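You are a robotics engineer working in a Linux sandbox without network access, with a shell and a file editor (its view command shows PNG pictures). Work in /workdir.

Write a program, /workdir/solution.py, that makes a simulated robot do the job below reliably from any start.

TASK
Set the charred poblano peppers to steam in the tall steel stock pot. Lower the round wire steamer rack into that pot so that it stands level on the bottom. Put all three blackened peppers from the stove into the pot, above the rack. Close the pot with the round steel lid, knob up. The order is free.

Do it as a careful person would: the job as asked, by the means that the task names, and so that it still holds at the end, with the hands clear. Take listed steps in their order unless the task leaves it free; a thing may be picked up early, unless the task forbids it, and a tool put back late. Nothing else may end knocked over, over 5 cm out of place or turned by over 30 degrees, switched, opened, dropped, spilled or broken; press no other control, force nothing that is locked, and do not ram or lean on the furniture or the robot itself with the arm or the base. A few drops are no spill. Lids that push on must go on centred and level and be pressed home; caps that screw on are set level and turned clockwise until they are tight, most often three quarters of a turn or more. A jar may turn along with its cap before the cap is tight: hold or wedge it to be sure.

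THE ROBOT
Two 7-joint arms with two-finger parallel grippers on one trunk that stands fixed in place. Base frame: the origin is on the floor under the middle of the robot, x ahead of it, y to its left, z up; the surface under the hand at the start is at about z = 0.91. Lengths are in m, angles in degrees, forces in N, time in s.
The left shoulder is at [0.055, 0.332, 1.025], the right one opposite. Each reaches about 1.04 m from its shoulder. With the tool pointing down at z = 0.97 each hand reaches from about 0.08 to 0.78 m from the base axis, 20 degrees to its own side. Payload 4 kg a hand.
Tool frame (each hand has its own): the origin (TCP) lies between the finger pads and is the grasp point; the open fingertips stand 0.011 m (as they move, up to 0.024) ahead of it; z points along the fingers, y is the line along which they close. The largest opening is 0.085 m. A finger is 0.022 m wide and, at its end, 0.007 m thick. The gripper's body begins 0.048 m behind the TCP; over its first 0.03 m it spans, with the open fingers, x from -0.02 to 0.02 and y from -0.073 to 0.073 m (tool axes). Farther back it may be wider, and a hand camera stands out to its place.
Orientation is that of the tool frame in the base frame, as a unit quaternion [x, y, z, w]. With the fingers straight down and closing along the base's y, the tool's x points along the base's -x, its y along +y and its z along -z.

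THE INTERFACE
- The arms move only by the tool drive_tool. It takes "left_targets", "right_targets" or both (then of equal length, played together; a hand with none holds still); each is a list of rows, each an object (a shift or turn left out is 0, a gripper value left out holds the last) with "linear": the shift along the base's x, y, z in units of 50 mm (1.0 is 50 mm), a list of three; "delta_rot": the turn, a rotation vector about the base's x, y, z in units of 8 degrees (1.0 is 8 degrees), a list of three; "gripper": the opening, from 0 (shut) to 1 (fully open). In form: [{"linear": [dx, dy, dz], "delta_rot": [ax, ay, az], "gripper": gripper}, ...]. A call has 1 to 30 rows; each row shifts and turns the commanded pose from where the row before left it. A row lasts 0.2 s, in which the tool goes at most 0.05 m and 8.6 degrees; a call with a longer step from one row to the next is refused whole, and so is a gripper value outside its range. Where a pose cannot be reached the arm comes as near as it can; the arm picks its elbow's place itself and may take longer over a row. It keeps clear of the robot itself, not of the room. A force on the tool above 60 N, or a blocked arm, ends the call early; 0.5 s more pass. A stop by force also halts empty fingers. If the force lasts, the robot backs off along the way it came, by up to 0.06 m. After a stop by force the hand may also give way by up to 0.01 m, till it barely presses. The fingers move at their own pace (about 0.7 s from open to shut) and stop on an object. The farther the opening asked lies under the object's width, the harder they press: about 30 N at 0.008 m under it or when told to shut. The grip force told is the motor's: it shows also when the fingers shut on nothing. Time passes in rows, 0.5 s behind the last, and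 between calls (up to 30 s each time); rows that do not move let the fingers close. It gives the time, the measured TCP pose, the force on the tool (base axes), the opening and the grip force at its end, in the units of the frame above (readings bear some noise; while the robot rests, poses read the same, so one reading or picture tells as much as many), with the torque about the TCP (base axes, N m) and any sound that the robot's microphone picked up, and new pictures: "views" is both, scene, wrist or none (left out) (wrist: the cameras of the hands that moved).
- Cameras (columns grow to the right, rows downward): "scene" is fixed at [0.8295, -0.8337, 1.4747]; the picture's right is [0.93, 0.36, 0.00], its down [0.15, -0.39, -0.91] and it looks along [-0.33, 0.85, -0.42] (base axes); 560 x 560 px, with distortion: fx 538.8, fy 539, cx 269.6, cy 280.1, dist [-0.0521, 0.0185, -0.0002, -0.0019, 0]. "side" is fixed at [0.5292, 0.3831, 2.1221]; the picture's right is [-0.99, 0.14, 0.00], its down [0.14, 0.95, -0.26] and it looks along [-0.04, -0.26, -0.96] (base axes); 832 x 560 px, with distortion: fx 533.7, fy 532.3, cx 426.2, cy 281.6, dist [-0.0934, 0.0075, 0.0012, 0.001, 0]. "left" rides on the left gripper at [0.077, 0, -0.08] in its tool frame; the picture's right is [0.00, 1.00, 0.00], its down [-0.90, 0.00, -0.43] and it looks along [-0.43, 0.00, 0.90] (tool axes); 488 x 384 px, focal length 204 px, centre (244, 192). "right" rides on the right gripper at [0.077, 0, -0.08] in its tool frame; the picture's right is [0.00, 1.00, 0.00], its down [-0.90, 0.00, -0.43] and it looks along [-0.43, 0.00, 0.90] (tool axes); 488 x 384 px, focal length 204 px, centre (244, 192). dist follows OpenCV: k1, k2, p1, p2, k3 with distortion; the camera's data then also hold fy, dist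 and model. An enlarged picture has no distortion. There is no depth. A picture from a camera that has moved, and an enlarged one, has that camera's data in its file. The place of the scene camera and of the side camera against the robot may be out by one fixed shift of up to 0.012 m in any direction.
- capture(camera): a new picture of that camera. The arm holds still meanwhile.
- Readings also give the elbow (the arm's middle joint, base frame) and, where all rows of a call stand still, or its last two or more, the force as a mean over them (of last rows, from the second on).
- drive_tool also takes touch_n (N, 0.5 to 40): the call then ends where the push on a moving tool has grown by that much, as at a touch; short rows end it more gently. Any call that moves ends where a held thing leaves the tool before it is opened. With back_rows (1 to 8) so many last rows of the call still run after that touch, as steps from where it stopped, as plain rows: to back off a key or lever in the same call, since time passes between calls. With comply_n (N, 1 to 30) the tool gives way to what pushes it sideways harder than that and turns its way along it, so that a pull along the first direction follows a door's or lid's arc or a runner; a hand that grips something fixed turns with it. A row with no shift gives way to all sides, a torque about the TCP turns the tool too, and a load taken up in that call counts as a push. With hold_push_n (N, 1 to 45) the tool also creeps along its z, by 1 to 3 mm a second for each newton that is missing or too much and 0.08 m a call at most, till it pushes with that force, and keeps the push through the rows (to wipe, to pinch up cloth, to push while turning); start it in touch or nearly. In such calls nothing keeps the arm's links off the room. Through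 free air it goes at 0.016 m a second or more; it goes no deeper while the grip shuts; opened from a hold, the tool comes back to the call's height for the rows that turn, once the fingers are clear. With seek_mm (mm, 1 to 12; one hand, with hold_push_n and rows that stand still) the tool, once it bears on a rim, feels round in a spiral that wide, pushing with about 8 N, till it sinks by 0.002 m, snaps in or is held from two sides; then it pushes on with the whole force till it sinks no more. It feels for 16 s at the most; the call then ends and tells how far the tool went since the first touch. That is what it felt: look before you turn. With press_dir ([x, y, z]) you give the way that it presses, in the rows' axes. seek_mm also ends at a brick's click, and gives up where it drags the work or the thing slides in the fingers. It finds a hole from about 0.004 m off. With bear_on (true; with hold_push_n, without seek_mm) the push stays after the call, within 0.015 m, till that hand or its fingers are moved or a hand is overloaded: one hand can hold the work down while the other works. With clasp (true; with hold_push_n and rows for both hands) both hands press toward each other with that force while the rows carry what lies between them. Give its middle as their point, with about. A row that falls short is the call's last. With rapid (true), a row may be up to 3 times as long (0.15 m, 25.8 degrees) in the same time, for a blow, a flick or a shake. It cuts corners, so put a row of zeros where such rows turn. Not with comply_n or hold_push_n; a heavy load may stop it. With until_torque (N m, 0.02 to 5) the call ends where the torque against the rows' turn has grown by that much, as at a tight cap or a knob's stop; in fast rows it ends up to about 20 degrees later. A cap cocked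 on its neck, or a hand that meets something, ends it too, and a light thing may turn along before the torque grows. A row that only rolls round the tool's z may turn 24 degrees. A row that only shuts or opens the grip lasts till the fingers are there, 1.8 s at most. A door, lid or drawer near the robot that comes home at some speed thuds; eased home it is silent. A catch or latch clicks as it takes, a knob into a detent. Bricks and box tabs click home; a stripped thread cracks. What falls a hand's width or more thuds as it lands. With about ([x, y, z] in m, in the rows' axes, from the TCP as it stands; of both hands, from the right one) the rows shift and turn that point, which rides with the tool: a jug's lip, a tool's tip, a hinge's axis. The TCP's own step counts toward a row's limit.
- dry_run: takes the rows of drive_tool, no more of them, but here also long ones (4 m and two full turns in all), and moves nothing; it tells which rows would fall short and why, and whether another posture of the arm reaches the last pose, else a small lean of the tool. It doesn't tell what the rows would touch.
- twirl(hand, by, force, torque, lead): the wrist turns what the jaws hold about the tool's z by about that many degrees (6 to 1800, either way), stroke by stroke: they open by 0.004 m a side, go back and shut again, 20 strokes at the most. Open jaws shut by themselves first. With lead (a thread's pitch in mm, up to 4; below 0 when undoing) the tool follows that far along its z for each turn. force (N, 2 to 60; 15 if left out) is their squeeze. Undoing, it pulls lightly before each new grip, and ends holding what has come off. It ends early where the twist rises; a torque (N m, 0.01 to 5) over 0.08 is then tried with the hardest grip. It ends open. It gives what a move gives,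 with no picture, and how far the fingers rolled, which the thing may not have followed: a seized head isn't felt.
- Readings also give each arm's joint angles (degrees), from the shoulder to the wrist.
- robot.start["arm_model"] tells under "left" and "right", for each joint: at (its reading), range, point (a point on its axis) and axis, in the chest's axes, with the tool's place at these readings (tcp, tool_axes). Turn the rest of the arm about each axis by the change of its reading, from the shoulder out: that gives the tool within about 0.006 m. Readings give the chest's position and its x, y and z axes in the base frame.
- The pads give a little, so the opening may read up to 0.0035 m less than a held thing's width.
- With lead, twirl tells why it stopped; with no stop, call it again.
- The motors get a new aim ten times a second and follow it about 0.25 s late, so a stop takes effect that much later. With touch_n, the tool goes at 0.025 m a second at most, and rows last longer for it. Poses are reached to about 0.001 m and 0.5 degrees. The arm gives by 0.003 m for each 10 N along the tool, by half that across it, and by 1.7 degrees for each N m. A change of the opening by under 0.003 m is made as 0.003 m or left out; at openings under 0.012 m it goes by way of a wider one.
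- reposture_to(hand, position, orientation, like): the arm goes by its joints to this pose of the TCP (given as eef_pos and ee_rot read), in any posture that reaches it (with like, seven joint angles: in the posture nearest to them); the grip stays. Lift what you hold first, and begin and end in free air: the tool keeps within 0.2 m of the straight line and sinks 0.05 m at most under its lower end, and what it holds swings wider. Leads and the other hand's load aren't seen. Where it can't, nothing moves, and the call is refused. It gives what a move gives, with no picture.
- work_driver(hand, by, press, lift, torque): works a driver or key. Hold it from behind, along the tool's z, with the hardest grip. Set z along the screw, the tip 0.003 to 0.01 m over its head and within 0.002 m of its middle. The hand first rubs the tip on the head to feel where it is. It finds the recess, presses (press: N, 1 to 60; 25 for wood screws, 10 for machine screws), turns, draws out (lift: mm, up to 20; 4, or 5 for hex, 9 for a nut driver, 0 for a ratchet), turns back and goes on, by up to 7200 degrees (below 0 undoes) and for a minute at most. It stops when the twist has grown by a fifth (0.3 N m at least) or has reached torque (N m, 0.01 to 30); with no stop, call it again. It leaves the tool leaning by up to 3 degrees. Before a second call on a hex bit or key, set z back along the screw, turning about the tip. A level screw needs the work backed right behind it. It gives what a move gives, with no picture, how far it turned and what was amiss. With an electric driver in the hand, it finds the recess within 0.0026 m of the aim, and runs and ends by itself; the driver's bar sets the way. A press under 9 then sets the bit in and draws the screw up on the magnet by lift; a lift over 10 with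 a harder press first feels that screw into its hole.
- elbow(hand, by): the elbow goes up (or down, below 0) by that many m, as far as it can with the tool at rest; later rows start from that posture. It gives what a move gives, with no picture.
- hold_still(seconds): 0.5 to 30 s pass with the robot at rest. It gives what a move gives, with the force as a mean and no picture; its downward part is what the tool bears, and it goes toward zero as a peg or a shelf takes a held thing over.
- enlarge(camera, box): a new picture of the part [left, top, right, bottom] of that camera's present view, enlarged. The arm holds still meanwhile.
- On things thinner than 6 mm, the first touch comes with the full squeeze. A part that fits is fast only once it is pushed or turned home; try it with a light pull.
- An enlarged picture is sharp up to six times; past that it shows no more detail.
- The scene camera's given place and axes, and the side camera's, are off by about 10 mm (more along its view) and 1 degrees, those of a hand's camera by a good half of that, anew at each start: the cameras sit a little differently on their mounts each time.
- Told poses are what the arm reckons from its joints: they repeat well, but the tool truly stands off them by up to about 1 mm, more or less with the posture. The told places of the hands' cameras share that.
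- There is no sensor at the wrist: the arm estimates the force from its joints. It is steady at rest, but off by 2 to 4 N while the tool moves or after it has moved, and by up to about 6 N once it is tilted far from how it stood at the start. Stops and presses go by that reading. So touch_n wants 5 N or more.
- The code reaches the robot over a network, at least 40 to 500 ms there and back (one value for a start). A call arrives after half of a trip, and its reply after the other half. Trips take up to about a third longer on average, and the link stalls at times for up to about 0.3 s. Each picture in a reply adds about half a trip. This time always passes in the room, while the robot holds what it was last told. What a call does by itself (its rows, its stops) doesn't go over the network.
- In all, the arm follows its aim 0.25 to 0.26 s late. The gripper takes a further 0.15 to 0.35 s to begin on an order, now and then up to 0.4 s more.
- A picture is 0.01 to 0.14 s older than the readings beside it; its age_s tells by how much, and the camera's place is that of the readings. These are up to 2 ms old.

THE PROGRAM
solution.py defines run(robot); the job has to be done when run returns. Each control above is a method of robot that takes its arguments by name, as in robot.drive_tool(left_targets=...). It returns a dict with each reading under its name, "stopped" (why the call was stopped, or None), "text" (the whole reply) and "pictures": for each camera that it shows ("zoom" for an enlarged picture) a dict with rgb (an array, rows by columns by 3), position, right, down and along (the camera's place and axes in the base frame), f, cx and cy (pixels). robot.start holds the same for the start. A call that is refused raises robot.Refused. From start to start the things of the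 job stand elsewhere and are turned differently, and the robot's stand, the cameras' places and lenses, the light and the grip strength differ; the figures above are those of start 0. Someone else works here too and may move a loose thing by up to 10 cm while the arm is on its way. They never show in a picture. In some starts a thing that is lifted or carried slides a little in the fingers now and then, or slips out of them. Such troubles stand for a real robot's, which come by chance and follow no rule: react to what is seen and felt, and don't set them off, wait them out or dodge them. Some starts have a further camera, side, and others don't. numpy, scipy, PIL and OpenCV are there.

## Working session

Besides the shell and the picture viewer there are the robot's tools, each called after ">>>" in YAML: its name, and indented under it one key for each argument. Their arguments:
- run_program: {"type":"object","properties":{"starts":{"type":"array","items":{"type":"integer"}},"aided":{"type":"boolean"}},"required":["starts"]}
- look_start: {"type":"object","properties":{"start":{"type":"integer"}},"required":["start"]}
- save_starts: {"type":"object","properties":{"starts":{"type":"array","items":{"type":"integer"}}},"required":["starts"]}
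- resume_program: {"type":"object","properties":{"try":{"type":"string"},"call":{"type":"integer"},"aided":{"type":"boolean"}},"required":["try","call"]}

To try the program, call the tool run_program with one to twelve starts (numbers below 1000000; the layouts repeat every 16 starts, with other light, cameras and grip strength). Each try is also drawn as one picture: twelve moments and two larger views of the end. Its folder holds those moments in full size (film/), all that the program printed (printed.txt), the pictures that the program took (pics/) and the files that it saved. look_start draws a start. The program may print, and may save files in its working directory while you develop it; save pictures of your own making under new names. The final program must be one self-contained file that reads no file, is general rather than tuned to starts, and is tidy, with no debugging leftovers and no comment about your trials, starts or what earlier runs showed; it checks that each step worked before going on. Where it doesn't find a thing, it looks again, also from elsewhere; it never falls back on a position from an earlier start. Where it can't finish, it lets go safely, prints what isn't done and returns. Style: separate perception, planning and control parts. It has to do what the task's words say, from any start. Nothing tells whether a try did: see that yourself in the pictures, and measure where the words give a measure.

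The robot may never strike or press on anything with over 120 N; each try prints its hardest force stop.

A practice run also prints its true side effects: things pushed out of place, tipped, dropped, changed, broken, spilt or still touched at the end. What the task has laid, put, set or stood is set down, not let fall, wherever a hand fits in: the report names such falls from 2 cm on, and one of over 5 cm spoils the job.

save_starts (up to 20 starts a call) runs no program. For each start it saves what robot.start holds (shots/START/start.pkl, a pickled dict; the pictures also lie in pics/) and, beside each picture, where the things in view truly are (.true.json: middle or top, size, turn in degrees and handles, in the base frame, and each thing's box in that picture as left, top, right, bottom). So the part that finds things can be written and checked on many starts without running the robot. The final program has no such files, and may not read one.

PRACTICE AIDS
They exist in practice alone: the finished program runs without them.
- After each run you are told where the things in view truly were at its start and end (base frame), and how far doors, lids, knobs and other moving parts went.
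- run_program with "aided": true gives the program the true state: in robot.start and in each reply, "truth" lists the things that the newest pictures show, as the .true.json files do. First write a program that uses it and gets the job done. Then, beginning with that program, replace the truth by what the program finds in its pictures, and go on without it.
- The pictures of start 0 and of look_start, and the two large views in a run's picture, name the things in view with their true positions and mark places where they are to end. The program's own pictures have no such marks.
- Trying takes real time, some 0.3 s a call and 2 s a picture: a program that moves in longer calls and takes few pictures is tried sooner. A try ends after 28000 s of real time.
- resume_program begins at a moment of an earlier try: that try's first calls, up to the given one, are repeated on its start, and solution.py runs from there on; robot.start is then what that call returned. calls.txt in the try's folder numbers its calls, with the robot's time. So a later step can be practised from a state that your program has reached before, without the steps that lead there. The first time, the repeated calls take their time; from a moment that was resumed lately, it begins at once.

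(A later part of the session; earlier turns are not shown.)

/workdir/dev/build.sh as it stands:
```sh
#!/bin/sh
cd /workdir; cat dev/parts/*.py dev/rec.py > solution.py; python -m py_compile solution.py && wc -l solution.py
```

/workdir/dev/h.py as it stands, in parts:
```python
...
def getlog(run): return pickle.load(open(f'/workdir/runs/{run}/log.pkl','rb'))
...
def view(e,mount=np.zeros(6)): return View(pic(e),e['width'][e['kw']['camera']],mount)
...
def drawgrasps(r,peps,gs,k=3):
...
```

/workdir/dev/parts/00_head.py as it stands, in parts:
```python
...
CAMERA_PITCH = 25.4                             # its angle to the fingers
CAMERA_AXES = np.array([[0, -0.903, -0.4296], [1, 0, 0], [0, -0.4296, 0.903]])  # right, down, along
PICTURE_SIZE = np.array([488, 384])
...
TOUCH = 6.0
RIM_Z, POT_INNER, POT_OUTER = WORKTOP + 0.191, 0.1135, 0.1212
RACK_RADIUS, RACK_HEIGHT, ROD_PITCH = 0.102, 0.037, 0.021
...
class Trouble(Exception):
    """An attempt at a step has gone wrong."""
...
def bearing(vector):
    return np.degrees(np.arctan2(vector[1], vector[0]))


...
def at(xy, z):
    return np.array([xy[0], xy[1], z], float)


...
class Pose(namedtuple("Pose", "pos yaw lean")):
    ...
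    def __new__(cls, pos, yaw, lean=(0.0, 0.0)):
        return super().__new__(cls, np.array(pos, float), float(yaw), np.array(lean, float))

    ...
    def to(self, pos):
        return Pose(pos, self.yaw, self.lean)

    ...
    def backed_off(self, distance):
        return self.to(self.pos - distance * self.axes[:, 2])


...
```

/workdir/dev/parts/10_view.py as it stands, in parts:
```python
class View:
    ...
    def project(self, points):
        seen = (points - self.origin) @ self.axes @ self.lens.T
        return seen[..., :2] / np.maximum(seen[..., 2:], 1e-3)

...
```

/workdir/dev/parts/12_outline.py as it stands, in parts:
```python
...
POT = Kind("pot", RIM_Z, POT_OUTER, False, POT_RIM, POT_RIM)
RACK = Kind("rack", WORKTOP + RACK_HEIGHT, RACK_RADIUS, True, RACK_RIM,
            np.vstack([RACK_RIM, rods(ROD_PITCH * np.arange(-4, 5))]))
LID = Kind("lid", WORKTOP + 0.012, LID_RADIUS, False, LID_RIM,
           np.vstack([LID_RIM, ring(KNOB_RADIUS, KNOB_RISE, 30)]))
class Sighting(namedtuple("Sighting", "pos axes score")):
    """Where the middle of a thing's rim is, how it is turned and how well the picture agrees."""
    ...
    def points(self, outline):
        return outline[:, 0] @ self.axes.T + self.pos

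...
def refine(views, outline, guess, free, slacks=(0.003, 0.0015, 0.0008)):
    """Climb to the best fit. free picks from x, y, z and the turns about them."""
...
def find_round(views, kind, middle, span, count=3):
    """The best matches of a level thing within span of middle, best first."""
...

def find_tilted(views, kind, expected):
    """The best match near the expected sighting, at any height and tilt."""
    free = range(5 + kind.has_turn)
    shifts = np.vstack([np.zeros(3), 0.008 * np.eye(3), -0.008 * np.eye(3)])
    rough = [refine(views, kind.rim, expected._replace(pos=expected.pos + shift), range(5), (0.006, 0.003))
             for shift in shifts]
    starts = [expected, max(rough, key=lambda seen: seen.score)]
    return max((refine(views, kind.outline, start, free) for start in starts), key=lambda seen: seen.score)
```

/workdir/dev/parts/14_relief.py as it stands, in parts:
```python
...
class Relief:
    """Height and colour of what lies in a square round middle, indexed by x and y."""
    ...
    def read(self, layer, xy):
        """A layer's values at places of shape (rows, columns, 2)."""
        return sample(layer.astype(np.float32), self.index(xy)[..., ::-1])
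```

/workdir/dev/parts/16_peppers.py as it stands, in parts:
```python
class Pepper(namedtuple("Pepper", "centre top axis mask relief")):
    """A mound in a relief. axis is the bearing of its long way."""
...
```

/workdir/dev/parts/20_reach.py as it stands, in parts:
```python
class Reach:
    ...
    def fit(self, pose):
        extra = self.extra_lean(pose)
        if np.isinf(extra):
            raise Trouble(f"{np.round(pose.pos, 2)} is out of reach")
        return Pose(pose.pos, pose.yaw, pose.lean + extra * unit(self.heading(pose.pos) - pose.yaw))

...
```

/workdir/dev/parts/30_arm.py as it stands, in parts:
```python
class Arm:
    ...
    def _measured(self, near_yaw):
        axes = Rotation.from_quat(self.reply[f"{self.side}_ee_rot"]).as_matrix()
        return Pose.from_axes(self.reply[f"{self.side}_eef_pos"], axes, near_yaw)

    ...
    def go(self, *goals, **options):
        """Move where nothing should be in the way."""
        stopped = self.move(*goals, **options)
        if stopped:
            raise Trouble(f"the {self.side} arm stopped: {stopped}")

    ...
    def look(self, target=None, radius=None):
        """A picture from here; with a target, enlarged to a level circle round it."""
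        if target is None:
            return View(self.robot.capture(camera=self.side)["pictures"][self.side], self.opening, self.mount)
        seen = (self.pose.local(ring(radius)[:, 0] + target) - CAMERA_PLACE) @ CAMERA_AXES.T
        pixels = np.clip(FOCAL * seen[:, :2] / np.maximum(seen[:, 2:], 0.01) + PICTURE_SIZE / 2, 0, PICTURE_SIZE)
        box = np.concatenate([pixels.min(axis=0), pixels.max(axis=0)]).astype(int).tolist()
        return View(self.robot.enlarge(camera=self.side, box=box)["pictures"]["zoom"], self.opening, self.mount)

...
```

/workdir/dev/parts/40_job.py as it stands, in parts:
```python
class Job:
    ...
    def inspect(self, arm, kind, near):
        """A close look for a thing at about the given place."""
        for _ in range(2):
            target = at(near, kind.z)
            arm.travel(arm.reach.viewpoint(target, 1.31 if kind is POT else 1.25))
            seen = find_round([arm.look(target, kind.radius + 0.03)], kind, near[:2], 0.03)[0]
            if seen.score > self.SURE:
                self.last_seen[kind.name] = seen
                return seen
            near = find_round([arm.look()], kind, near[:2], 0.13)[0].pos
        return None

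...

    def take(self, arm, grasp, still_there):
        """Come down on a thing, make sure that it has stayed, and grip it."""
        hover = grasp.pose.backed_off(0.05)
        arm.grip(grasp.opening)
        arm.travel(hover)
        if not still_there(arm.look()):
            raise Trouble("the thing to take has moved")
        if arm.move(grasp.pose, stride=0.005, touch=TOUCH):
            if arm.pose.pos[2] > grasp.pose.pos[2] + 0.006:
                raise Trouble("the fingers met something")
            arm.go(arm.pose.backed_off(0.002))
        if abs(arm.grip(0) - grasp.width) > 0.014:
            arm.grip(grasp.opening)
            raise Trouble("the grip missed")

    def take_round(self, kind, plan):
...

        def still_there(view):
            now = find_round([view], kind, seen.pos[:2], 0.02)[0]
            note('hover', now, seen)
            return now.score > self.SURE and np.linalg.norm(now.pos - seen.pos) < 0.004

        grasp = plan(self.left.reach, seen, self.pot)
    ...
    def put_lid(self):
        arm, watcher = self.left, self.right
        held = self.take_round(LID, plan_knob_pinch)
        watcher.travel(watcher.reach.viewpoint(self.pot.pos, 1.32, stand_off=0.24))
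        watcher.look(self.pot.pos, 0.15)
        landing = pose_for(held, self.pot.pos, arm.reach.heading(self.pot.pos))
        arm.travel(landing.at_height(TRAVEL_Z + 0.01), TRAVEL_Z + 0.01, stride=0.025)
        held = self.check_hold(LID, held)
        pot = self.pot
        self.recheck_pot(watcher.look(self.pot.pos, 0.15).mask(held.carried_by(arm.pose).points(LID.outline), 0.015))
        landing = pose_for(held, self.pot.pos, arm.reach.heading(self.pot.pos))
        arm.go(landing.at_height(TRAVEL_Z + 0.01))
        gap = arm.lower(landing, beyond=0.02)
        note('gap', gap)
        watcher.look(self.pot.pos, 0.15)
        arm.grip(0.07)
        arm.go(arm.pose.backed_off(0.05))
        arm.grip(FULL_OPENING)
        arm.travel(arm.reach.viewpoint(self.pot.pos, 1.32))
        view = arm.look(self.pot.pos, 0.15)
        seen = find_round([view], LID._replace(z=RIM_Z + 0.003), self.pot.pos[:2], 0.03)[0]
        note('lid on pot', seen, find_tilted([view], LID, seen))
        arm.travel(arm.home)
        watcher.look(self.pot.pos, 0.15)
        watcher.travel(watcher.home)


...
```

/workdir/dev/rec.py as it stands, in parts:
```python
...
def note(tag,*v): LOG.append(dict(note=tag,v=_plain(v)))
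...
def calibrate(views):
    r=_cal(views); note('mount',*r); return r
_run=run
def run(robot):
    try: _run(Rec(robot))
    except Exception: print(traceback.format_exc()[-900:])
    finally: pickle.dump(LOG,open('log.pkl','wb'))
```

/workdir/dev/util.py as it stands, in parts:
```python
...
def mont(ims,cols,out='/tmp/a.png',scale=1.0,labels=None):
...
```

>>> run_program:
  starts: [0,5,12]
  aided: true

```text
start 0: the program ran to its end; ended at 324 s after 200 calls; force stops 0; side effects: chile is still touched; picture: runs/006_start0/film.png
truly, at the start (base frame, m): steamer rack middle [0.73, 0.27, 0.931], turned -90.0 degrees; tamale pot top [0.5, 0.07, 0.917], turned 0.0 degrees; charred poblano pepper middle [0.551, -0.247, 0.968], turned 70.0 degrees; tamale pot middle [0.5, 0.07, 1.008], turned 0.0 degrees; charred poblano pepper middle [0.613, -0.215, 0.964], turned 73.0 degrees; charred poblano pepper middle [0.585, -0.334, 0.972], turned -144.0 degrees; tamale pot lid middle [0.449, 0.434, 0.942], turned 178.0 degrees; burner cap middle [0.55, -0.275, 0.93], turned -90.0 degrees; left rear burner knob middle [0.314, -0.255, 0.832], turned to 128.0 degrees (shut 0.0, open 170.0); oven dial middle [0.314, -0.45, 0.832], turned to 0.0 degrees (shut 0.0, open 270.0); burner grate middle [0.665, -0.275, 0.93], turned -90.0 degrees; left front burner knob middle [0.314, -0.145, 0.832], turned to 128.0 degrees (shut 0.0, open 170.0); burner cap middle [0.55, -0.625, 0.93], turned -90.0 degrees; top drawer middle [0.528, 0.165, 0.78], slid to 0.0 (shut 0.0, open 0.475); spoon rest middle [0.703, -0.458, 0.924], turned -1.0 degrees; right rear burner knob middle [0.314, -0.645, 0.832], turned to 128.0 degrees (shut 0.0, open 170.0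)
truly, at the end (base frame, m): steamer rack middle [0.499, 0.07, 0.936], turned 150.0 degrees; tamale pot top [0.5, 0.07, 0.917], turned 0.0 degrees; charred poblano pepper middle [0.46, 0.043, 0.973], turned 66.0 degrees; tamale pot middle [0.5, 0.07, 1.008], turned 0.0 degrees; charred poblano pepper middle [0.534, 0.075, 0.974], turned 134.0 degrees; charred poblano pepper middle [0.585, -0.334, 0.972], turned -144.0 degrees; tamale pot lid middle [0.449, 0.434, 0.942], turned 178.0 degrees; burner cap middle [0.55, -0.275, 0.93], turned -90.0 degrees; burner grate middle [0.665, -0.275, 0.93], turned -90.0 degrees; spoon rest middle [0.703, -0.458, 0.924], turned -1.0 degrees; burner cap middle [0.78, -0.275, 0.93], turned -90.0 degrees; burner cap middle [0.55, -0.625, 0.93], turned -90.0 degrees; left rear burner knob middle [0.314, -0.255, 0.832], turned to 128.0 degrees (shut 0.0, open 170.0); burner grate middle [0.665, -0.625, 0.93], turned -90.0 degrees; left front burner knob middle [0.314, -0.145, 0.832], turned to 128.0 degrees (shut 0.0, open 170.0); burner cap middle [0.78, -0.625, 0.93], turned -90.0 degrees
truly, parts that move: left rear burner knob turns from 0 (shut) to 170 (open) degrees: 128 at the start, 128 to 128 on the way, 128 at the end; oven dial turns from 0 (shut) to 270 (open) degrees: 0 at the start, 0 to 0 on the way, 0 at the end; left front burner knob turns from 0 (shut) to 170 (open) degrees: 128 at the start, 128 to 128 on the way, 128 at the end; top drawer slides from 0 (shut) to 475 (open) mm: 0 at the start, 0 to 0 on the way, 0 at the end; right rear burner knob turns from 0 (shut) to 170 (open) degrees: 128 at the start, 128 to 128 on the way, 128 at the end; dial turns from 0 (shut) to 355 (open) degrees: 0 at the start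, 0 to 0 on the way, 0 at the end
Traceback (most recent call last):
  File "solution.py", line 1069, in run
    try: _run(Rec(robot))
         ~~~~^^^^^^^^^^^^
  File "solution.py", line 1028, in run
    job.put_peppers()
    ~~~~~~~~~~~~~~~^^
  File "solution.py", line 980, in put_peppers
    self.take(arm, grasp, lambda view: True)
    ~~~~~~~~~^^^^^^^^^^^^^^^^^^^^^^^^^^^^^^^
  File "solution.py", line 882, in take
    raise Trouble("the fingers met something")
<run_path>.Trouble: the fingers met something

start 5: the program ran to its end; ended at 111 s after 45 calls; force stops 0; side effects: none; picture: runs/006_start5/film.png
truly, at the start (base frame, m): steamer rack middle [0.83, 0.27, 0.931], turned -90.0 degrees; tamale pot top [0.514, 0.054, 0.917], turned -14.0 degrees; charred poblano pepper middle [0.651, -0.247, 0.968], turned 70.0 degrees; tamale pot middle [0.514, 0.054, 1.008], turned -14.0 degrees; charred poblano pepper middle [0.713, -0.215, 0.964], turned 73.0 degrees; charred poblano pepper middle [0.685, -0.334, 0.972], turned -144.0 degrees; tamale pot lid middle [0.547, 0.422, 0.942], turned 176.0 degrees; left rear burner knob middle [0.414, -0.255, 0.832], turned to 128.0 degrees (shut 0.0, open 170.0); oven dial middle [0.414, -0.45, 0.832], turned to 0.0 degrees (shut 0.0, open 270.0); burner cap middle [0.65, -0.275, 0.93], turned -90.0 degrees; left front burner knob middle [0.414, -0.145, 0.832], turned to 128.0 degrees (shut 0.0, open 170.0); right rear burner knob middle [0.414, -0.645, 0.832], turned to 128.0 degrees (shut 0.0, open 170.0); burner grate middle [0.765, -0.275, 0.93], turned -90.0 degrees; burner cap middle [0.65, -0.625, 0.93], turned -90.0 degrees
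truly, at the end (base frame, m): steamer rack middle [0.83, 0.27, 0.931], turned -90.0 degrees; tamale pot top [0.514, 0.054, 0.917], turned -14.0 degrees; charred poblano pepper middle [0.651, -0.247, 0.968], turned 70.0 degrees; tamale pot middle [0.514, 0.054, 1.008], turned -14.0 degrees; charred poblano pepper middle [0.713, -0.215, 0.964], turned 73.0 degrees; charred poblano pepper middle [0.685, -0.334, 0.972], turned -144.0 degrees; tamale pot lid middle [0.547, 0.422, 0.942], turned 176.0 degrees; dial middle [1.02, 0.32, 0.96], turned to 0.0 degrees (shut 0.0, open 355.0); kitchen timer middle [1.02, 0.32, 0.929], turned -82.0 degrees; top drawer middle [0.628, 0.165, 0.78], slid to 0.0 (shut 0.0, open 0.475); pot holder middle [1.032, 0.52, 0.918], turned 0.0 degrees; masa harina bowl middle [1.05, 0.065, 0.946], turned -90.0 degrees; burner cap middle [0.65, -0.275, 0.93], turned -90.0 degrees; left rear burner knob middle [0.414, -0.255, 0.832], turned to 128.0 degrees (shut 0.0, open 170.0); oven dial middle [0.414, -0.45, 0.832], turned to 0.0 degrees (shut 0.0, open 270.0); raw poblano pepper middle [0.805, 0.689, 0.942], turned -170.0 degrees
truly, parts that move: left rear burner knob turns from 0 (shut) to 170 (open) degrees: 128 at the start, 128 to 128 on the way, 128 at the end; oven dial turns from 0 (shut) to 270 (open) degrees: 0 at the start, 0 to 0 on the way, 0 at the end; left front burner knob turns from 0 (shut) to 170 (open) degrees: 128 at the start, 128 to 128 on the way, 128 at the end; right rear burner knob turns from 0 (shut) to 170 (open) degrees: 128 at the start, 128 to 128 on the way, 128 at the end; top drawer slides from 0 (shut) to 475 (open) mm: 0 at the start, 0 to 0 on the way, 0 at the end; dial turns from 0 (shut) to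 355 (open) degrees: 0 at the start, 0 to 0 on the way, 0 at the end
Traceback (most recent call last):
  File "solution.py", line 1069, in run
    try: _run(Rec(robot))
         ~~~~^^^^^^^^^^^^
  File "solution.py", line 1027, in run
    job.put_rack()
    ~~~~~~~~~~~~^^
  File "solution.py", line 923, in put_rack
    held = self.take_round(RACK, plan_rack_pinch)
  File "solution.py", line 898, in take_round
    self.take(self.left, grasp, still_there)
    ~~~~~~~~~^^^^^^^^^^^^^^^^^^^^^^^^^^^^^^^
  File "solution.py", line 879, in take
    raise Trouble("the thing to take has moved")
<run_path>.Trouble: the thing to take has moved

start 12: the program ran to its end; ended at 336 s after 200 calls; force stops 0; side effects: chile is still touched; picture: runs/006_start12/film.png
truly, at the start (base frame, m): steamer rack middle [0.759, 0.347, 0.931], turned -87.0 degrees; tamale pot top [0.728, 0.011, 0.917], turned -13.0 degrees; charred poblano pepper middle [0.601, -0.297, 0.968], turned 70.0 degrees; tamale pot middle [0.728, 0.011, 1.008], turned -13.0 degrees; charred poblano pepper middle [0.663, -0.265, 0.964], turned 73.0 degrees; charred poblano pepper middle [0.635, -0.384, 0.972], turned -144.0 degrees; tamale pot lid middle [0.45, 0.317, 0.942], turned 1.0 degrees; left rear burner knob middle [0.364, -0.305, 0.832], turned to 128.0 degrees (shut 0.0, open 170.0); burner cap middle [0.6, -0.325, 0.93], turned -90.0 degrees; left front burner knob middle [0.364, -0.195, 0.832], turned to 128.0 degrees (shut 0.0, open 170.0); oven dial middle [0.364, -0.5, 0.832], turned to 0.0 degrees (shut 0.0, open 270.0); burner grate middle [0.715, -0.325, 0.93], turned -90.0 degrees; tongs middle [0.457, 0.722, 0.927], turned 0.0 degrees
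truly, at the end (base frame, m): steamer rack middle [0.726, 0.013, 0.936], turned -35.0 degrees; tamale pot top [0.728, 0.011, 0.917], turned -13.0 degrees; charred poblano pepper middle [0.777, -0.015, 0.973], turned 132.0 degrees; tamale pot middle [0.728, 0.011, 1.008], turned -13.0 degrees; charred poblano pepper middle [0.721, 0.069, 0.974], turned 59.0 degrees; charred poblano pepper middle [0.636, -0.384, 0.972], turned -145.0 degrees; tamale pot lid middle [0.45, 0.317, 0.942], turned 1.0 degrees; burner cap middle [0.6, -0.325, 0.93], turned -90.0 degrees; burner grate middle [0.715, -0.325, 0.93], turned -90.0 degrees; spoon rest middle [0.753, -0.508, 0.924], turned -1.0 degrees; burner cap middle [0.83, -0.325, 0.93], turned -90.0 degrees; burner cap middle [0.6, -0.675, 0.93], turned -90.0 degrees; left rear burner knob middle [0.364, -0.305, 0.832], turned to 128.0 degrees (shut 0.0, open 170.0); burner grate middle [0.715, -0.675, 0.93], turned -90.0 degrees; oven dial middle [0.364, -0.5, 0.832], turned to 0.0 degrees (shut 0.0, open 270.0); left front burner knob middle [0.364, -0.195, 0.832], turned to 128.0 degrees (shut 0.0, open 170.0)
truly, parts that move: left rear burner knob turns from 0 (shut) to 170 (open) degrees: 128 at the start, 128 to 128 on the way, 128 at the end; left front burner knob turns from 0 (shut) to 170 (open) degrees: 128 at the start, 128 to 128 on the way, 128 at the end; oven dial turns from 0 (shut) to 270 (open) degrees: 0 at the start, 0 to 0 on the way, 0 at the end; top drawer slides from 0 (shut) to 475 (open) mm: 0 at the start, 0 to 0 on the way, 0 at the end; dial turns from 0 (shut) to 355 (open) degrees: 0 at the start, 0 to 0 on the way, 0 at the end; kitchen scale tare button slides from 0 (shut) to 2 (open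) mm: -0 at the start, -0 to -0 on the way, -0 at the end; second drawer slides from 0 (shut) to 475 (open) mm: 0 at the start, 0 to 0 on the way, 0 at the end
Traceback (most recent call last):
  File "solution.py", line 1069, in run
    try: _run(Rec(robot))
         ~~~~^^^^^^^^^^^^
  File "solution.py", line 1028, in run
    job.put_peppers()
    ~~~~~~~~~~~~~~~^^
  File "solution.py", line 980, in put_peppers
    self.take(arm, grasp, lambda view: True)
    ~~~~~~~~~^^^^^^^^^^^^^^^^^^^^^^^^^^^^^^^
  File "solution.py", line 882, in take
    raise Trouble("the fingers met something")
<run_path>.Trouble: the fingers met something
```

```bash
cd /workdir/dev; cat > rep.py <<'E'
from h import *
NM={'steamer rack':'rack','tamale pot':'pot','tamale pot lid':'lid'}
def key(t):
    if 'centre' not in t: return None
    if t['name'] in NM: return NM[t['name']]
    if t['name'].startswith('charred'): return {0.045:'A',0.053:'B',0.09:'C'}.get(t['size'][1],str(t['size']))
def fmt(v):
    if isinstance(v,dict):
        if 'score' in v: return 'S(%s tilt %.1f yaw %.0f sc %.2f)'%(v['pos'].round(4),np.degrees(np.arccos(min(1,v['axes'][2,2]))),bearing(v['axes'][:,0]),v['score'])
        if 'lean' in v: return 'P(%s %.0f %s)'%(v['pos'].round(4),v['yaw'],v['lean'].round(1))
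        if 'bulk' in v: return 'bulk %.0f'%(v['bulk']*1e6)
        if 'mask' in v: return 'pep(%s top %.3f ax %.0f a %.0f)'%(v['centre'].round(3),v['top'],v['axis'],v['mask'].sum()*Relief.CELL**2*1e4)
        if 'height' in v: return ''
        return ' '.join(k+' '+fmt(x) for k,x in v.items())
    if isinstance(v,list): return ' '.join(fmt(x) for x in v)
    if isinstance(v,(float,np.floating)): return '%.4f'%v
    return str(v)
def report(run,notes=True,lo=0,hi=1e9):
    st={};n=0;print('==',run)
    for e in getlog(run):
        n=e.get('n',n);P=print if lo<=n<=hi else (lambda *a:None)
        if 'note' in e:
            if notes and e['note']!='mount': P('  ',n,e['note'],fmt(e['v']))
            continue
        r=e['reply']
        if r.get('stopped'):
            h='left' if 'left_targets' in e['kw'] else 'right'
            P('  ',n,'STOP',[s for s in e['stack'] if s not in('_drive','move','run')][:2],r['stopped'][:70],np.round(r[h+'_eef_pos'],4),np.round(r[h+'_force'],1))
        if 'out of reach' in r['text']: P('  ',n,'REACH')
        for t in r.get('truth') or []:
            k=key(t)
            if not k: continue
            c=np.array(t['centre']);o=st.get(k)
            if o is not None and (np.linalg.norm(c-o[0])>0.0025 or abs(t['tilt']-o[1])>1.5): P('  ',n,'  truth',k,c,'yaw',t['yaw'],'tilt',t['tilt'])
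            if o is None or np.linalg.norm(c-o[0])>0.0025 or abs(t['tilt']-o[1])>1.5: st[k]=(c,t['tilt'])
def rel(d): r=Relief.__new__(Relief);r.__dict__=d;return r
def notes(log,tag): return [e['v'] for e in log if e.get('note')==tag]
def byn(log,n): return [e for e in log if e.get('n')==n][0]
def mounts(log):
    m=notes(log,'mount');return {'left':m[0][0],'right':m[-1][0]}
if __name__=='__main__':
    for r in sys.argv[1:]:
        a=r.split(':');report(a[0],True,*map(int,a[1:]))
E
python rep.py 006_start0 006_start5 006_start12; wc -l parts/*
```

```text
== 006_start0
   42 grasp cost 0.1600 pose P([0.732  0.2602 0.954 ] 89 [0. 0.]) opening 0.0510 width 0.0450
   45 hover S([0.7305 0.2714 0.949 ] tilt 0.0 yaw 90 sc 0.67) S([0.7322 0.2722 0.949 ] tilt 0.0 yaw 89 sc 0.70)
   48   truth rack [0.741 0.269 1.189] yaw -91.0 tilt 24
   49   truth rack [0.501 0.072 1.178] yaw 150.0 tilt 1
   50   truth rack [0.5   0.072 1.157] yaw 150.0 tilt 0
   51 in hand S([0.5026 0.073  1.1742] tilt 0.2 yaw -31 sc 0.69) S([0.5018 0.0711 1.175 ] tilt 0.0 yaw -30 sc 0.70)
   52 pot S([0.502  0.0712 1.103 ] tilt 0.0 yaw 0 sc 0.46) S([0.5018 0.0711 1.103 ] tilt 0.0 yaw 0 sc 0.75)
   52 landing P([0.4909 0.0753 0.9598] -30 [0.1 0.2])
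   54   truth rack [0.5  0.07 1.01] yaw 150.0 tilt 0
   55   truth rack [0.499 0.071 0.95 ] yaw 150.0 tilt 0
   56 STOP ['lower', 'put_rack'] stopped in row 11 (left hand): the force on the tool changed by as muc [0.4915 0.0756 0.9586] [-0.6 -1.3 -0.2]
   56   truth rack [0.5   0.07  0.936] yaw 150.0 tilt 0
   56 gap -0.0012
   61 pot S([0.502  0.0709 1.103 ] tilt 0.0 yaw 0 sc 0.76) S([0.502  0.0712 1.103 ] tilt 0.0 yaw 0 sc 0.46)
   61 rack in pot S([0.5018 0.0706 0.954 ] tilt 0.0 yaw 148 sc 0.61) S([0.5019 0.0717 0.9566] tilt 2.2 yaw 149 sc 0.65)
   78 contents bulk 0
   92 wide  pep([ 0.59  -0.329] top 0.989 ax -141 a 105) pep([ 0.556 -0.245] top 0.985 ax 69 a 34) pep([ 0.612 -0.221] top 0.981 ax 70 a 43)
   106 close  pep([ 0.598 -0.301] top 0.989 ax -168 a 42) pep([ 0.554 -0.244] top 0.985 ax 68 a 39) pep([ 0.613 -0.221] top 0.982 ax 69 a 42)
   106 pinch cost 1.4537 pose P([ 0.5509 -0.2493  0.9794] 68 [0. 0.]) opening 0.0510 width 0.0390
   111 width 0.0398
   111 landing P([0.4654 0.0421 0.9853] 58 [0. 8.])
   112   truth A [0.506 0.037 1.189] yaw 62.0 tilt 8
   113   truth A [0.5   0.07  1.189] yaw 61.0 tilt 9
   115   truth A [0.477 0.055 1.049] yaw 61.0 tilt 3
   116   truth A [0.464 0.046 1.023] yaw 61.0 tilt 3
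   117   truth A [0.463 0.046 0.988] yaw 61.0 tilt 3
   118 STOP ['lower', 'put_peppers'] stopped in row 11 (right hand): the force on the tool changed by as mu [0.4643 0.0428 0.9848] [ 0.9 -0.2  0.6]
   118   truth A [0.463 0.046 0.973] yaw 61.0 tilt 3
   118 gap -0.0005
   119   truth A [0.462 0.046 0.973] yaw 61.0 tilt 0
   137 contents bulk 58
   151 close  pep([ 0.596 -0.301] top 0.987 ax -167 a 39) pep([ 0.613 -0.22 ] top 0.982 ax 71 a 42)
   151 pinch cost 0.6682 pose P([ 0.6113 -0.223   0.9716] 66 [0. 0.]) opening 0.0730 width 0.0530
   156 width 0.0495
   156 landing P([0.5353 0.0632 0.9788] 133 [ 0. -8.])
   157   truth B [0.507 0.05  1.191] yaw 134.0 tilt 22
   158   truth B [0.499 0.07  1.191] yaw 138.0 tilt 23
   160   truth B [0.517 0.071 1.048] yaw 136.0 tilt 26
   161   truth B [0.529 0.07  1.017] yaw 136.0 tilt 26
   162   truth A [0.46  0.044 0.973] yaw 64.0 tilt 0
   162   truth B [0.529 0.071 0.984] yaw 136.0 tilt 26
   163 STOP ['lower', 'put_peppers'] stopped in row 10 (right hand): the force on the tool changed by as mu [0.536  0.0635 0.9821] [ 1.2 -0.3  1.1]
   163   truth B [0.53  0.07  0.975] yaw 137.0 tilt 22
   163 gap 0.0033
   164   truth B [0.534 0.075 0.974] yaw 134.0 tilt 0
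   182 contents bulk 140
   196 close  pep([ 0.593 -0.321] top 0.989 ax -157 a 86)
   196 pinch cost 2.9550 pose P([ 0.5703 -0.3289  0.9748] 23 [0. 0.]) opening 0.0840 width 0.0720
   200 STOP ['take', 'put_peppers'] stopped in row 9 (right hand): the force on the tool changed by as muc [ 0.5711 -0.3298  0.9927] [ 0.5 -1.2  0.3]
== 006_start5
   42 grasp cost 3.0742 pose P([0.8283 0.2798 0.954 ] -90 [ 8. 16.]) opening 0.0510 width 0.0450
   45 hover S([0.8278 0.2738 0.949 ] tilt 0.0 yaw 90 sc 0.50) S([0.8284 0.2678 0.949 ] tilt 0.0 yaw 90 sc 0.68)
== 006_start12
   42 grasp cost 1.1950 pose P([0.7597 0.3598 0.954 ] -87 [12.  4.]) opening 0.0510 width 0.0450
   45 hover S([0.7603 0.3467 0.949 ] tilt 0.0 yaw 94 sc 0.65) S([0.7604 0.3479 0.949 ] tilt 0.0 yaw 93 sc 0.66)
   48   truth rack [0.77  0.347 1.189] yaw -85.0 tilt 23
   49   truth rack [0.734 0.008 1.161] yaw -36.0 tilt 16
   50 in hand S([0.7318 0.0096 1.178 ] tilt 15.8 yaw 143 sc 0.73) S([0.7283 0.0108 1.1784] tilt 16.0 yaw 144 sc 0.66)
   51 pot S([0.7288 0.0118 1.103 ] tilt 0.0 yaw 0 sc 0.47) S([0.7275 0.0113 1.103 ] tilt 0.0 yaw 0 sc 0.61)
   51 landing P([0.7157 0.0198 0.9604] -35 [12.2  3.9])
   52   truth rack [0.732 0.01  1.161] yaw -36.0 tilt 16
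   53   truth rack [0.728 0.012 1.008] yaw -36.0 tilt 4
   54   truth rack [0.726 0.012 0.951] yaw -35.0 tilt 0
   55 STOP ['lower', 'put_rack'] stopped in row 12 (left hand): the force on the tool changed by as muc [0.7161 0.0205 0.9587] [-1.7 -0.8  0.1]
   55   truth rack [0.726 0.013 0.936] yaw -35.0 tilt 0
   55 gap -0.0017
   60 pot S([0.7272 0.0113 1.103 ] tilt 0.0 yaw 0 sc 0.62) S([0.7288 0.0118 1.103 ] tilt 0.0 yaw 0 sc 0.47)
   60 rack in pot S([0.7264 0.0131 0.954 ] tilt 0.0 yaw 142 sc 0.62) S([0.7245 0.0114 0.9565] tilt 4.2 yaw 145 sc 0.68)
   77 contents bulk 0
   91 wide  pep([ 0.639 -0.378] top 0.989 ax -142 a 104) pep([ 0.631 -0.282] top 0.985 ax -148 a 80)
   105 close  pep([ 0.646 -0.361] top 0.989 ax -167 a 65) pep([ 0.603 -0.292] top 0.984 ax 67 a 40) pep([ 0.662 -0.269] top 0.982 ax 69 a 44)
   105 pinch cost 1.6250 pose P([ 0.5999 -0.2969  0.979 ] 67 [0. 0.]) opening 0.0520 width 0.0420
   110 width 0.0399
   110 landing P([ 0.7684 -0.0165  0.984 ] 132 [ -5.4 -12. ])
   111   truth A [ 0.718 -0.025  1.19 ] yaw 126.0 tilt 31
   112   truth A [0.732 0.008 1.19 ] yaw 132.0 tilt 34
   114   truth A [ 0.755 -0.008  1.05 ] yaw 134.0 tilt 24
   115   truth A [ 0.773 -0.016  1.022] yaw 134.0 tilt 24
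   116   truth A [ 0.772 -0.016  0.988] yaw 134.0 tilt 21
   117 STOP ['lower', 'put_peppers'] stopped in row 8 (right hand): the force on the tool changed by as muc [ 0.7693 -0.0167  0.9903] [ 0.6 -1.7  2.3]
   117   truth A [ 0.772 -0.016  0.979] yaw 134.0 tilt 20
   117 gap 0.0063
   118   truth A [ 0.777 -0.015  0.973] yaw 132.0 tilt 0
   137 contents bulk 57
   151 close  pep([ 0.648 -0.352] top 0.987 ax -171 a 49) pep([ 0.662 -0.269] top 0.982 ax 70 a 42)
   151 pinch cost 0.7480 pose P([ 0.6578 -0.2807  0.9714] 80 [0. 0.]) opening 0.0740 width 0.0540
   156 width 0.0496
   156 landing P([0.7123 0.0533 0.9854] 72 [25.5  6.5])
   157   truth B [0.726 0.004 1.204] yaw 67.0 tilt 35
   159   truth B [0.727 0.007 1.205] yaw 67.0 tilt 35
   160   truth B [0.724 0.041 1.066] yaw 65.0 tilt 21
   161   truth B [0.722 0.069 1.034] yaw 65.0 tilt 20
   162   truth B [0.721 0.069 0.999] yaw 63.0 tilt 25
   163 STOP ['lower', 'put_peppers'] stopped in row 12 (right hand): the force on the tool changed by as mu [0.7132 0.0519 0.9844] [-0.2 -2.5  0.8]
   163   truth B [0.72  0.069 0.986] yaw 63.0 tilt 24
   163 gap -0.0010
   164   truth B [0.721 0.07  0.974] yaw 59.0 tilt 1
   182 contents bulk 142
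   196 close  pep([ 0.642 -0.372] top 0.989 ax -154 a 92)
   196 pinch cost 2.1649 pose P([ 0.6154 -0.3762  0.9711] 6 [0. 0.]) opening 0.0820 width 0.0740
   200 STOP ['take', 'put_peppers'] stopped in row 9 (right hand): the force on the tool changed by as muc [ 0.6159 -0.3763  0.9942] [ 2.  -2.7  3.5]
   200   truth C [ 0.636 -0.384  0.972] yaw -145.0 tilt 2
   99 parts/00_head.py
  138 parts/10_view.py
  101 parts/12_outline.py
   59 parts/14_relief.py
   61 parts/16_peppers.py
   62 parts/20_reach.py
   42 parts/21_hand.py
   44 parts/22_grasp.py
   94 parts/24_plans.py
  121 parts/30_arm.py
  208 parts/40_job.py
 1029 total
```

```bash
cd /workdir/dev; cat >> rep.py <<'E'
def showrel(v,k=2,gs=()):
    r=rel(v[0]);P=[Pepper(relief=r,**p) for p in v[1]];return drawgrasps(r,P,gs,k)
def overlay(V,kind,S,c=(255,0,0)):
    im=gam(V.rgb).copy();im[V.clear<0.5]//=2
    for p in V.project(S.points(kind.outline)).astype(int): cv2.circle(im,tuple(p.tolist()),0,c,-1)
    return im
E
cat > /tmp/v.py <<'E'
import sys; sys.path.insert(0,'/workdir/dev')
from rep import *
log=getlog('006_start0');ims=[]
ims+=showrel(notes(log,'close')[0],2);ims+=showrel(notes(log,'wide')[0],1)
for c in notes(log,'contents')[1:]:
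    r=rel(c[0]['relief']);ims+=drawgrasps(r,[],[],2)
log=getlog('006_start12')
c=notes(log,'contents')[2];r=rel(c[0]['relief']);ims+=drawgrasps(r,[],[],2)
log=getlog('006_start5');V=view(byn(log,45),mounts(log)['left']);ims.append(overlay(V,RACK,Sighting(**notes(log,'hover')[0][0]))[:,60:430])
mont(ims,4)
E
python /tmp/v.py
```

```text
(no output)
```

View /tmp/a.png

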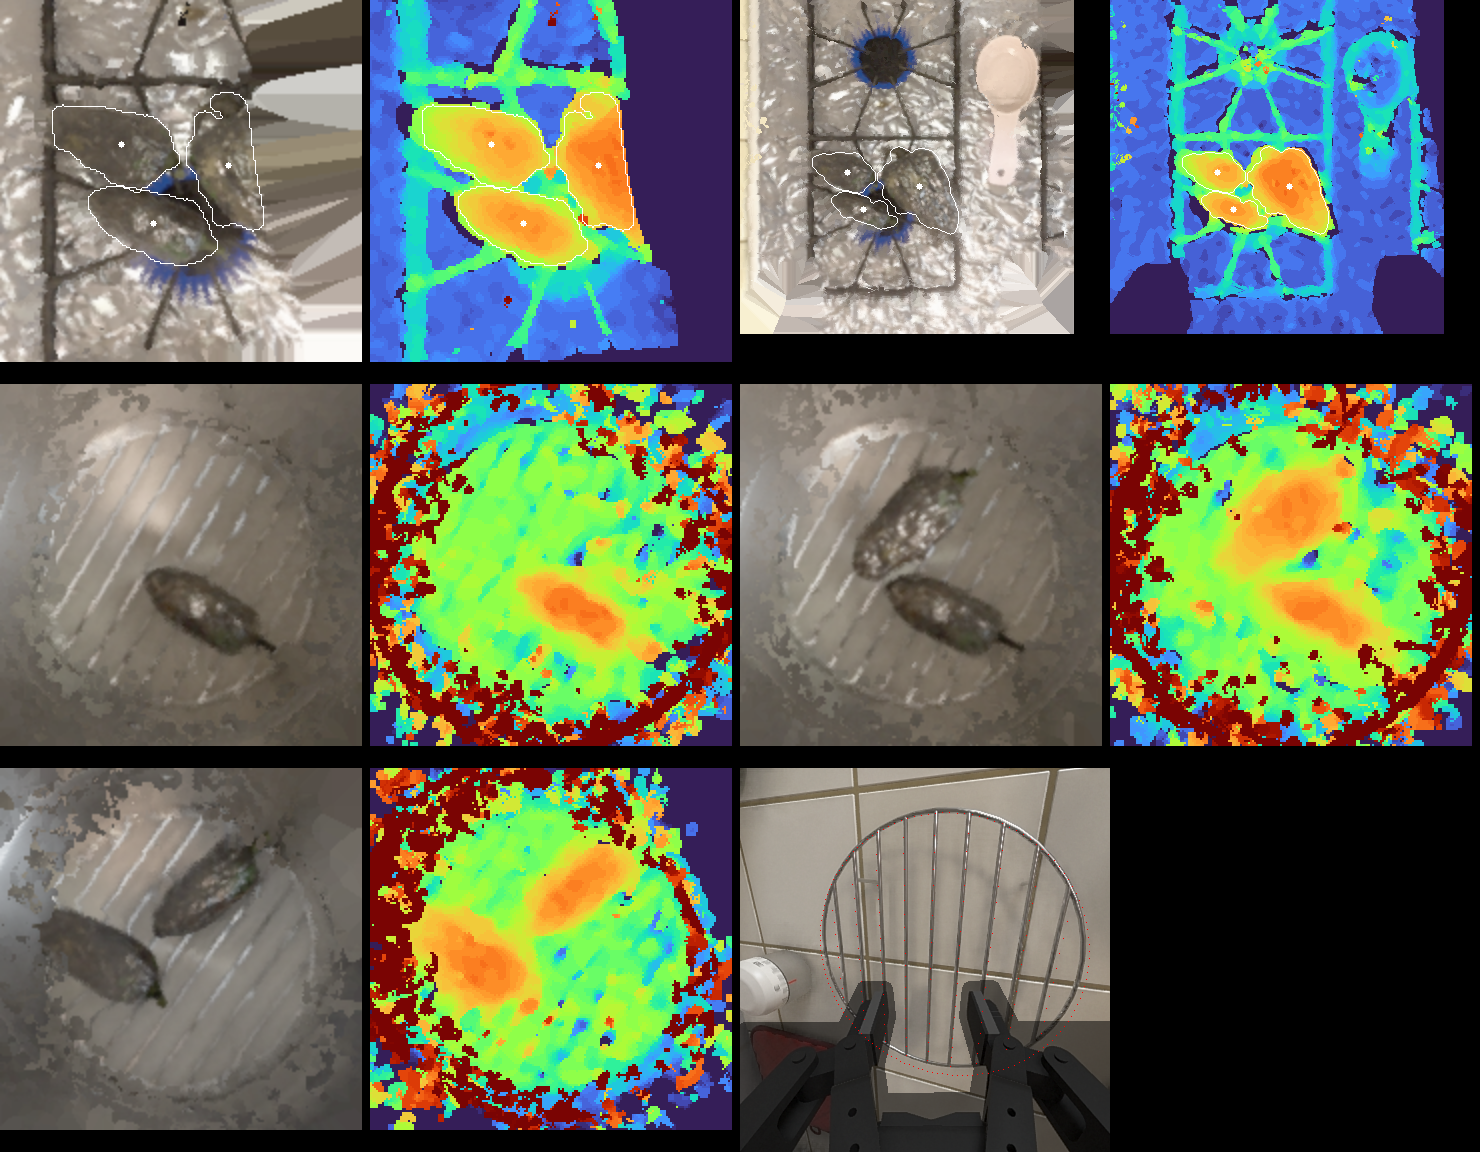

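```bash
cd /workdir/dev; sed -i 's/- CAMERA_PLACE) @ CAMERA_AXES.T/- CAMERA_PLACE) @ CAMERA_AXES/' parts/30_arm.py; sed -i 's/  # right, down, along/  # columns: right, down, along/' parts/00_head.py
cat > /tmp/v.py <<'E'
import sys; sys.path.insert(0,'/workdir/dev')
from rep import *
for run in ('006_start0','006_start5','006_start12'):
    log=getlog(run);M=mounts(log);print(run,[(m[0].round(4),m[1]) for m in notes(log,'mount')])
    for e in log:
        if 'pic' in e and ('inspect' in e['stack'] or 'take' in e['stack']):
            cam=e['kw']['camera'];V=view(e,M[cam])
            for kind,name in ((POT,'tamale pot'),(RACK,'steamer rack')):
                T=tr(e,name)
                if not T or np.linalg.norm(V.origin[:2]-T[0]['centre'][:2])>0.2: continue
                g=find_round([V],kind,T[0]['centre'][:2],0.02)[0]
                if g.score<0.3: continue
                h=refine([V],kind.outline,g,(0,1,2,5))
                print('  ',e['n'],cam,kind.name,((g.pos-T[0]['centre'])[:2]*1e3).round(1),round(g.score,2),'| zfree',((h.pos-at(T[0]['centre'],kind.z))*1e3).round(1),round(h.score,2))
E
python /tmp/v.py
```

```text
006_start0 [(array([ 0.002 , -0.0023,  0.0097, -0.0048,  0.0039,  0.0038]), np.int64(208)), (array([-0.0007, -0.0011, -0.0055,  0.0029,  0.0101,  0.0044]), np.int64(984))]
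   40 left pot [1.8 1. ] 0.75 | zfree [ 2.   1.1 -0.7] 0.78
   42 left rack [2.1 2.3] 0.7 | zfree [ 1.2  2.8 -0.8] 0.71
   45 left rack [0.6 1.4] 0.67 | zfree [0.6 1.4 0.1] 0.67
   64 right pot [0.4 0.2] 0.71 | zfree [ 0.6  0.3 -1.1] 0.77
   64 right rack [-1.4  0.6] 0.55 | zfree [ 0.  -0.1  7.7] 0.63
   123 right pot [0.3 0.3] 0.73 | zfree [ 0.5  0.4 -0.9] 0.77
   123 right rack [ 1.1 -1.3] 0.48 | zfree [-0.3 -0.2  7.8] 0.57
   168 right pot [ 0.4 -0.1] 0.72 | zfree [ 0.5  0.1 -1.2] 0.77
   168 right rack [ 1.3 -2.5] 0.41 | zfree [ 0.4 -0.4  8. ] 0.49
006_start5 [(array([-0.0023, -0.0017, -0.0054, -0.0031, -0.0021,  0.0028]), np.int64(157)), (array([ 0.0038,  0.0027,  0.0018, -0.0017,  0.0049, -0.0005]), np.int64(1106))]
   40 left pot [-4.1 -1.1] 0.43 | zfree [-0.5  0.  -5.3] 0.8
   42 left rack [-1.6 -2.2] 0.68 | zfree [ 0.8  0.1 -6.5] 0.76
   45 left rack [-2.2  3.8] 0.5 | zfree [ 1.1 -0.9 -6. ] 0.8
006_start12 [(array([-0.0036,  0.003 ,  0.0124,  0.0007, -0.0005,  0.0059]), np.int64(175)), (array([ 0.0031,  0.0061, -0.0048, -0.    ,  0.004 ,  0.0026]), np.int64(1025))]
   40 left pot [-0.5  0.4] 0.61 | zfree [ 0.2  0.9 -1.4] 0.66
   42 left rack [1.5 1. ] 0.66 | zfree [1.4 0.9 0.3] 0.66
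   45 left rack [ 1.3 -0.2] 0.65 | zfree [ 1.2 -0.1  0.6] 0.66
   63 right pot [-1.7  0.4] 0.65 | zfree [-1.5  1.  -1.1] 0.7
   63 right rack [-2.4  1.6] 0.53 | zfree [-1.5  1.   9. ] 0.61
   123 right pot [-1.7  0.3] 0.64 | zfree [-1.6  1.  -1.3] 0.7
   123 right rack [-2.   3.2] 0.48 | zfree [-1.7  0.5  7.5] 0.59
   168 right pot [-1.8  0.3] 0.64 | zfree [-1.6  0.8 -1.1] 0.71
   168 right rack [-0.5 -1.7] 0.44 | zfree [-1.8  0.7  8.4] 0.51
```

```bash
cd /workdir/dev; cat > /tmp/v.py <<'E'
import sys; sys.path.insert(0,'/workdir/dev')
from rep import *
POT=POT._replace(z=1.102)
for run in ('006_start5',):
    log=getlog(run);M=mounts(log)
    M['left']=M['left']+[0,0,-0.0048,0,0,0]
    for e in log:
        if 'pic' in e and ('inspect' in e['stack'] or 'take' in e['stack']):
            cam=e['kw']['camera'];V=view(e,M[cam])
            for kind,name in ((POT,'tamale pot'),(RACK,'steamer rack')):
                T=tr(e,name)
                if not T or np.linalg.norm(V.origin[:2]-T[0]['centre'][:2])>0.2: continue
                g=find_round([V],kind,T[0]['centre'][:2],0.02)[0]
                if g.score<0.3: continue
                h=refine([V],kind.outline,g,(0,1,2,5))
                print('  ',e['n'],cam,kind.name,((g.pos-T[0]['centre'])[:2]*1e3).round(1),round(g.score,2),'| zfree',((h.pos-at(T[0]['centre'],kind.z))*1e3).round(1),round(h.score,2))
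    mont([gam(pic(e)['rgb']) for e in log if 'pic' in e and 'calibrate' in e['stack']][:6],3)
E
python /tmp/v.py
```

```text
   40 left pot [ 0.4 -0.4] 0.79 | zfree [ 0.3 -0.5  0.4] 0.8
   42 left rack [ 0.2 -0.3] 0.75 | zfree [ 1.   0.  -1.9] 0.76
   45 left rack [-1.1 -1.7] 0.76 | zfree [-0.2 -2.2 -1.6] 0.8
```

View /tmp/a.png

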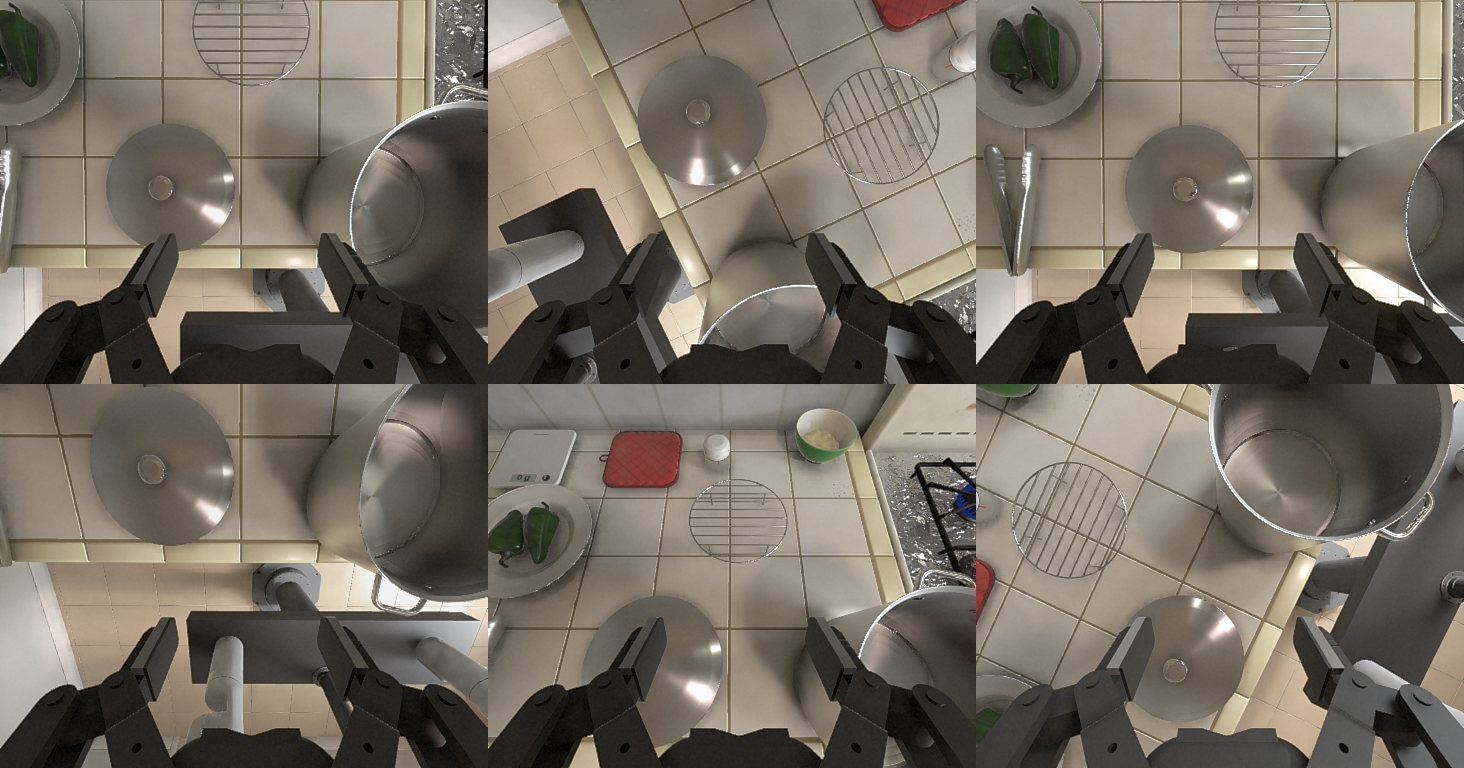

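```bash
cd /workdir/dev; python - <<'E'
p='parts/00_head.py';s=open(p).read()
s=s.replace("WORKTOP + 0.191","WORKTOP + 0.19");open(p,'w').write(s)
p='parts/40_job.py';s=open(p).read()
s=s.replace('''            seen = find_round([arm.look(target, kind.radius + 0.03)], kind, near[:2], 0.03)[0]
            if seen.score > self.SURE:
                self.last_seen[kind.name] = seen
                return seen
''','''            seen = find_standing(arm.look(target, kind.radius + 0.03), kind, near, 0.03)
            note('inspect', kind, seen)
            if seen.score > self.SURE and abs(seen.pos[2] - kind.z) < 0.012:
                if kind is POT:
                    arm.mount[2] += seen.pos[2] - kind.z    # the rim's known height corrects the camera's depth
                    note('mount', arm.mount.copy(), arm.side)
                self.last_seen[kind.name] = seen._replace(pos=at(seen.pos, kind.z))
                return self.last_seen[kind.name]
''')
s=s.replace('''    def take(self, arm, grasp, still_there):''','''    def take(self, arm, grasp, drift):''').replace('''        if not still_there(arm.look()):
            raise Trouble("the thing to take has moved")
''','''        shift = drift(arm.look())
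        if shift is None or np.linalg.norm(shift) > 0.008:
            raise Trouble("the thing to take has moved")
        grasp = grasp._replace(pose=grasp.pose.to(grasp.pose.pos + at(shift, 0)))
        arm.go(grasp.pose.backed_off(0.04))
''').replace('''        def still_there(view):
            now = find_round([view], kind, seen.pos[:2], 0.02)[0]
            note('hover', now, seen)
            return now.score > self.SURE and np.linalg.norm(now.pos - seen.pos) < 0.004
''','''        def drift(view):
            now = find_standing(view, kind, seen.pos, 0.02)
            note('hover', now, seen)
            return (now.pos - seen.pos)[:2] if now.score > self.SURE else None
''').replace("self.take(self.left, grasp, still_there)","self.take(self.left, grasp, drift)").replace("lambda view: True","lambda view: np.zeros(2)")
s=s.replace('''        held = self.take_round(LID, plan_knob_pinch)
''','''        try:
            held = self.take_round(LID, plan_knob_pinch)
        except Trouble:
            held = self.take_round(LID, plan_knob_pinch)
        note('width', arm.opening)
''')
open(p,'w').write(s)
p='parts/12_outline.py';s=open(p).read()
s=s.replace('''def find_tilted(''','''def find_standing(view, kind, near, span):
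    """The best match of a level thing in a close view, its height told by its size."""
    seen = find_round([view], kind, near[:2], span)[0]
    return refine([view], kind.outline, seen, (0, 1, 2, 5)[:3 + kind.has_turn])


def find_tilted(''')
open(p,'w').write(s)
p='rep.py';s=open(p).read()
s=s.replace("""def mounts(log):
    m=notes(log,'mount');return {'left':m[0][0],'right':m[-1][0]}""","""def mounts(log):
    m=notes(log,'mount');c=[x for x in m if not isinstance(x[1],str)];M={'left':c[0][0],'right':c[-1][0]}
    for x in m:
        if isinstance(x[1],str): M[x[1]]=x[0]
    return M""")
open(p,'w').write(s)
p='rec.py';s=open(p).read()
s=s.replace("note('mount',*r)","note('mount',r[0].copy(),r[1])").replace("print(traceback.format_exc()[-900:])","print(traceback.format_exc()[-450:])")
open(p,'w').write(s)
E
./build.sh
```

```text
1088 solution.py
```

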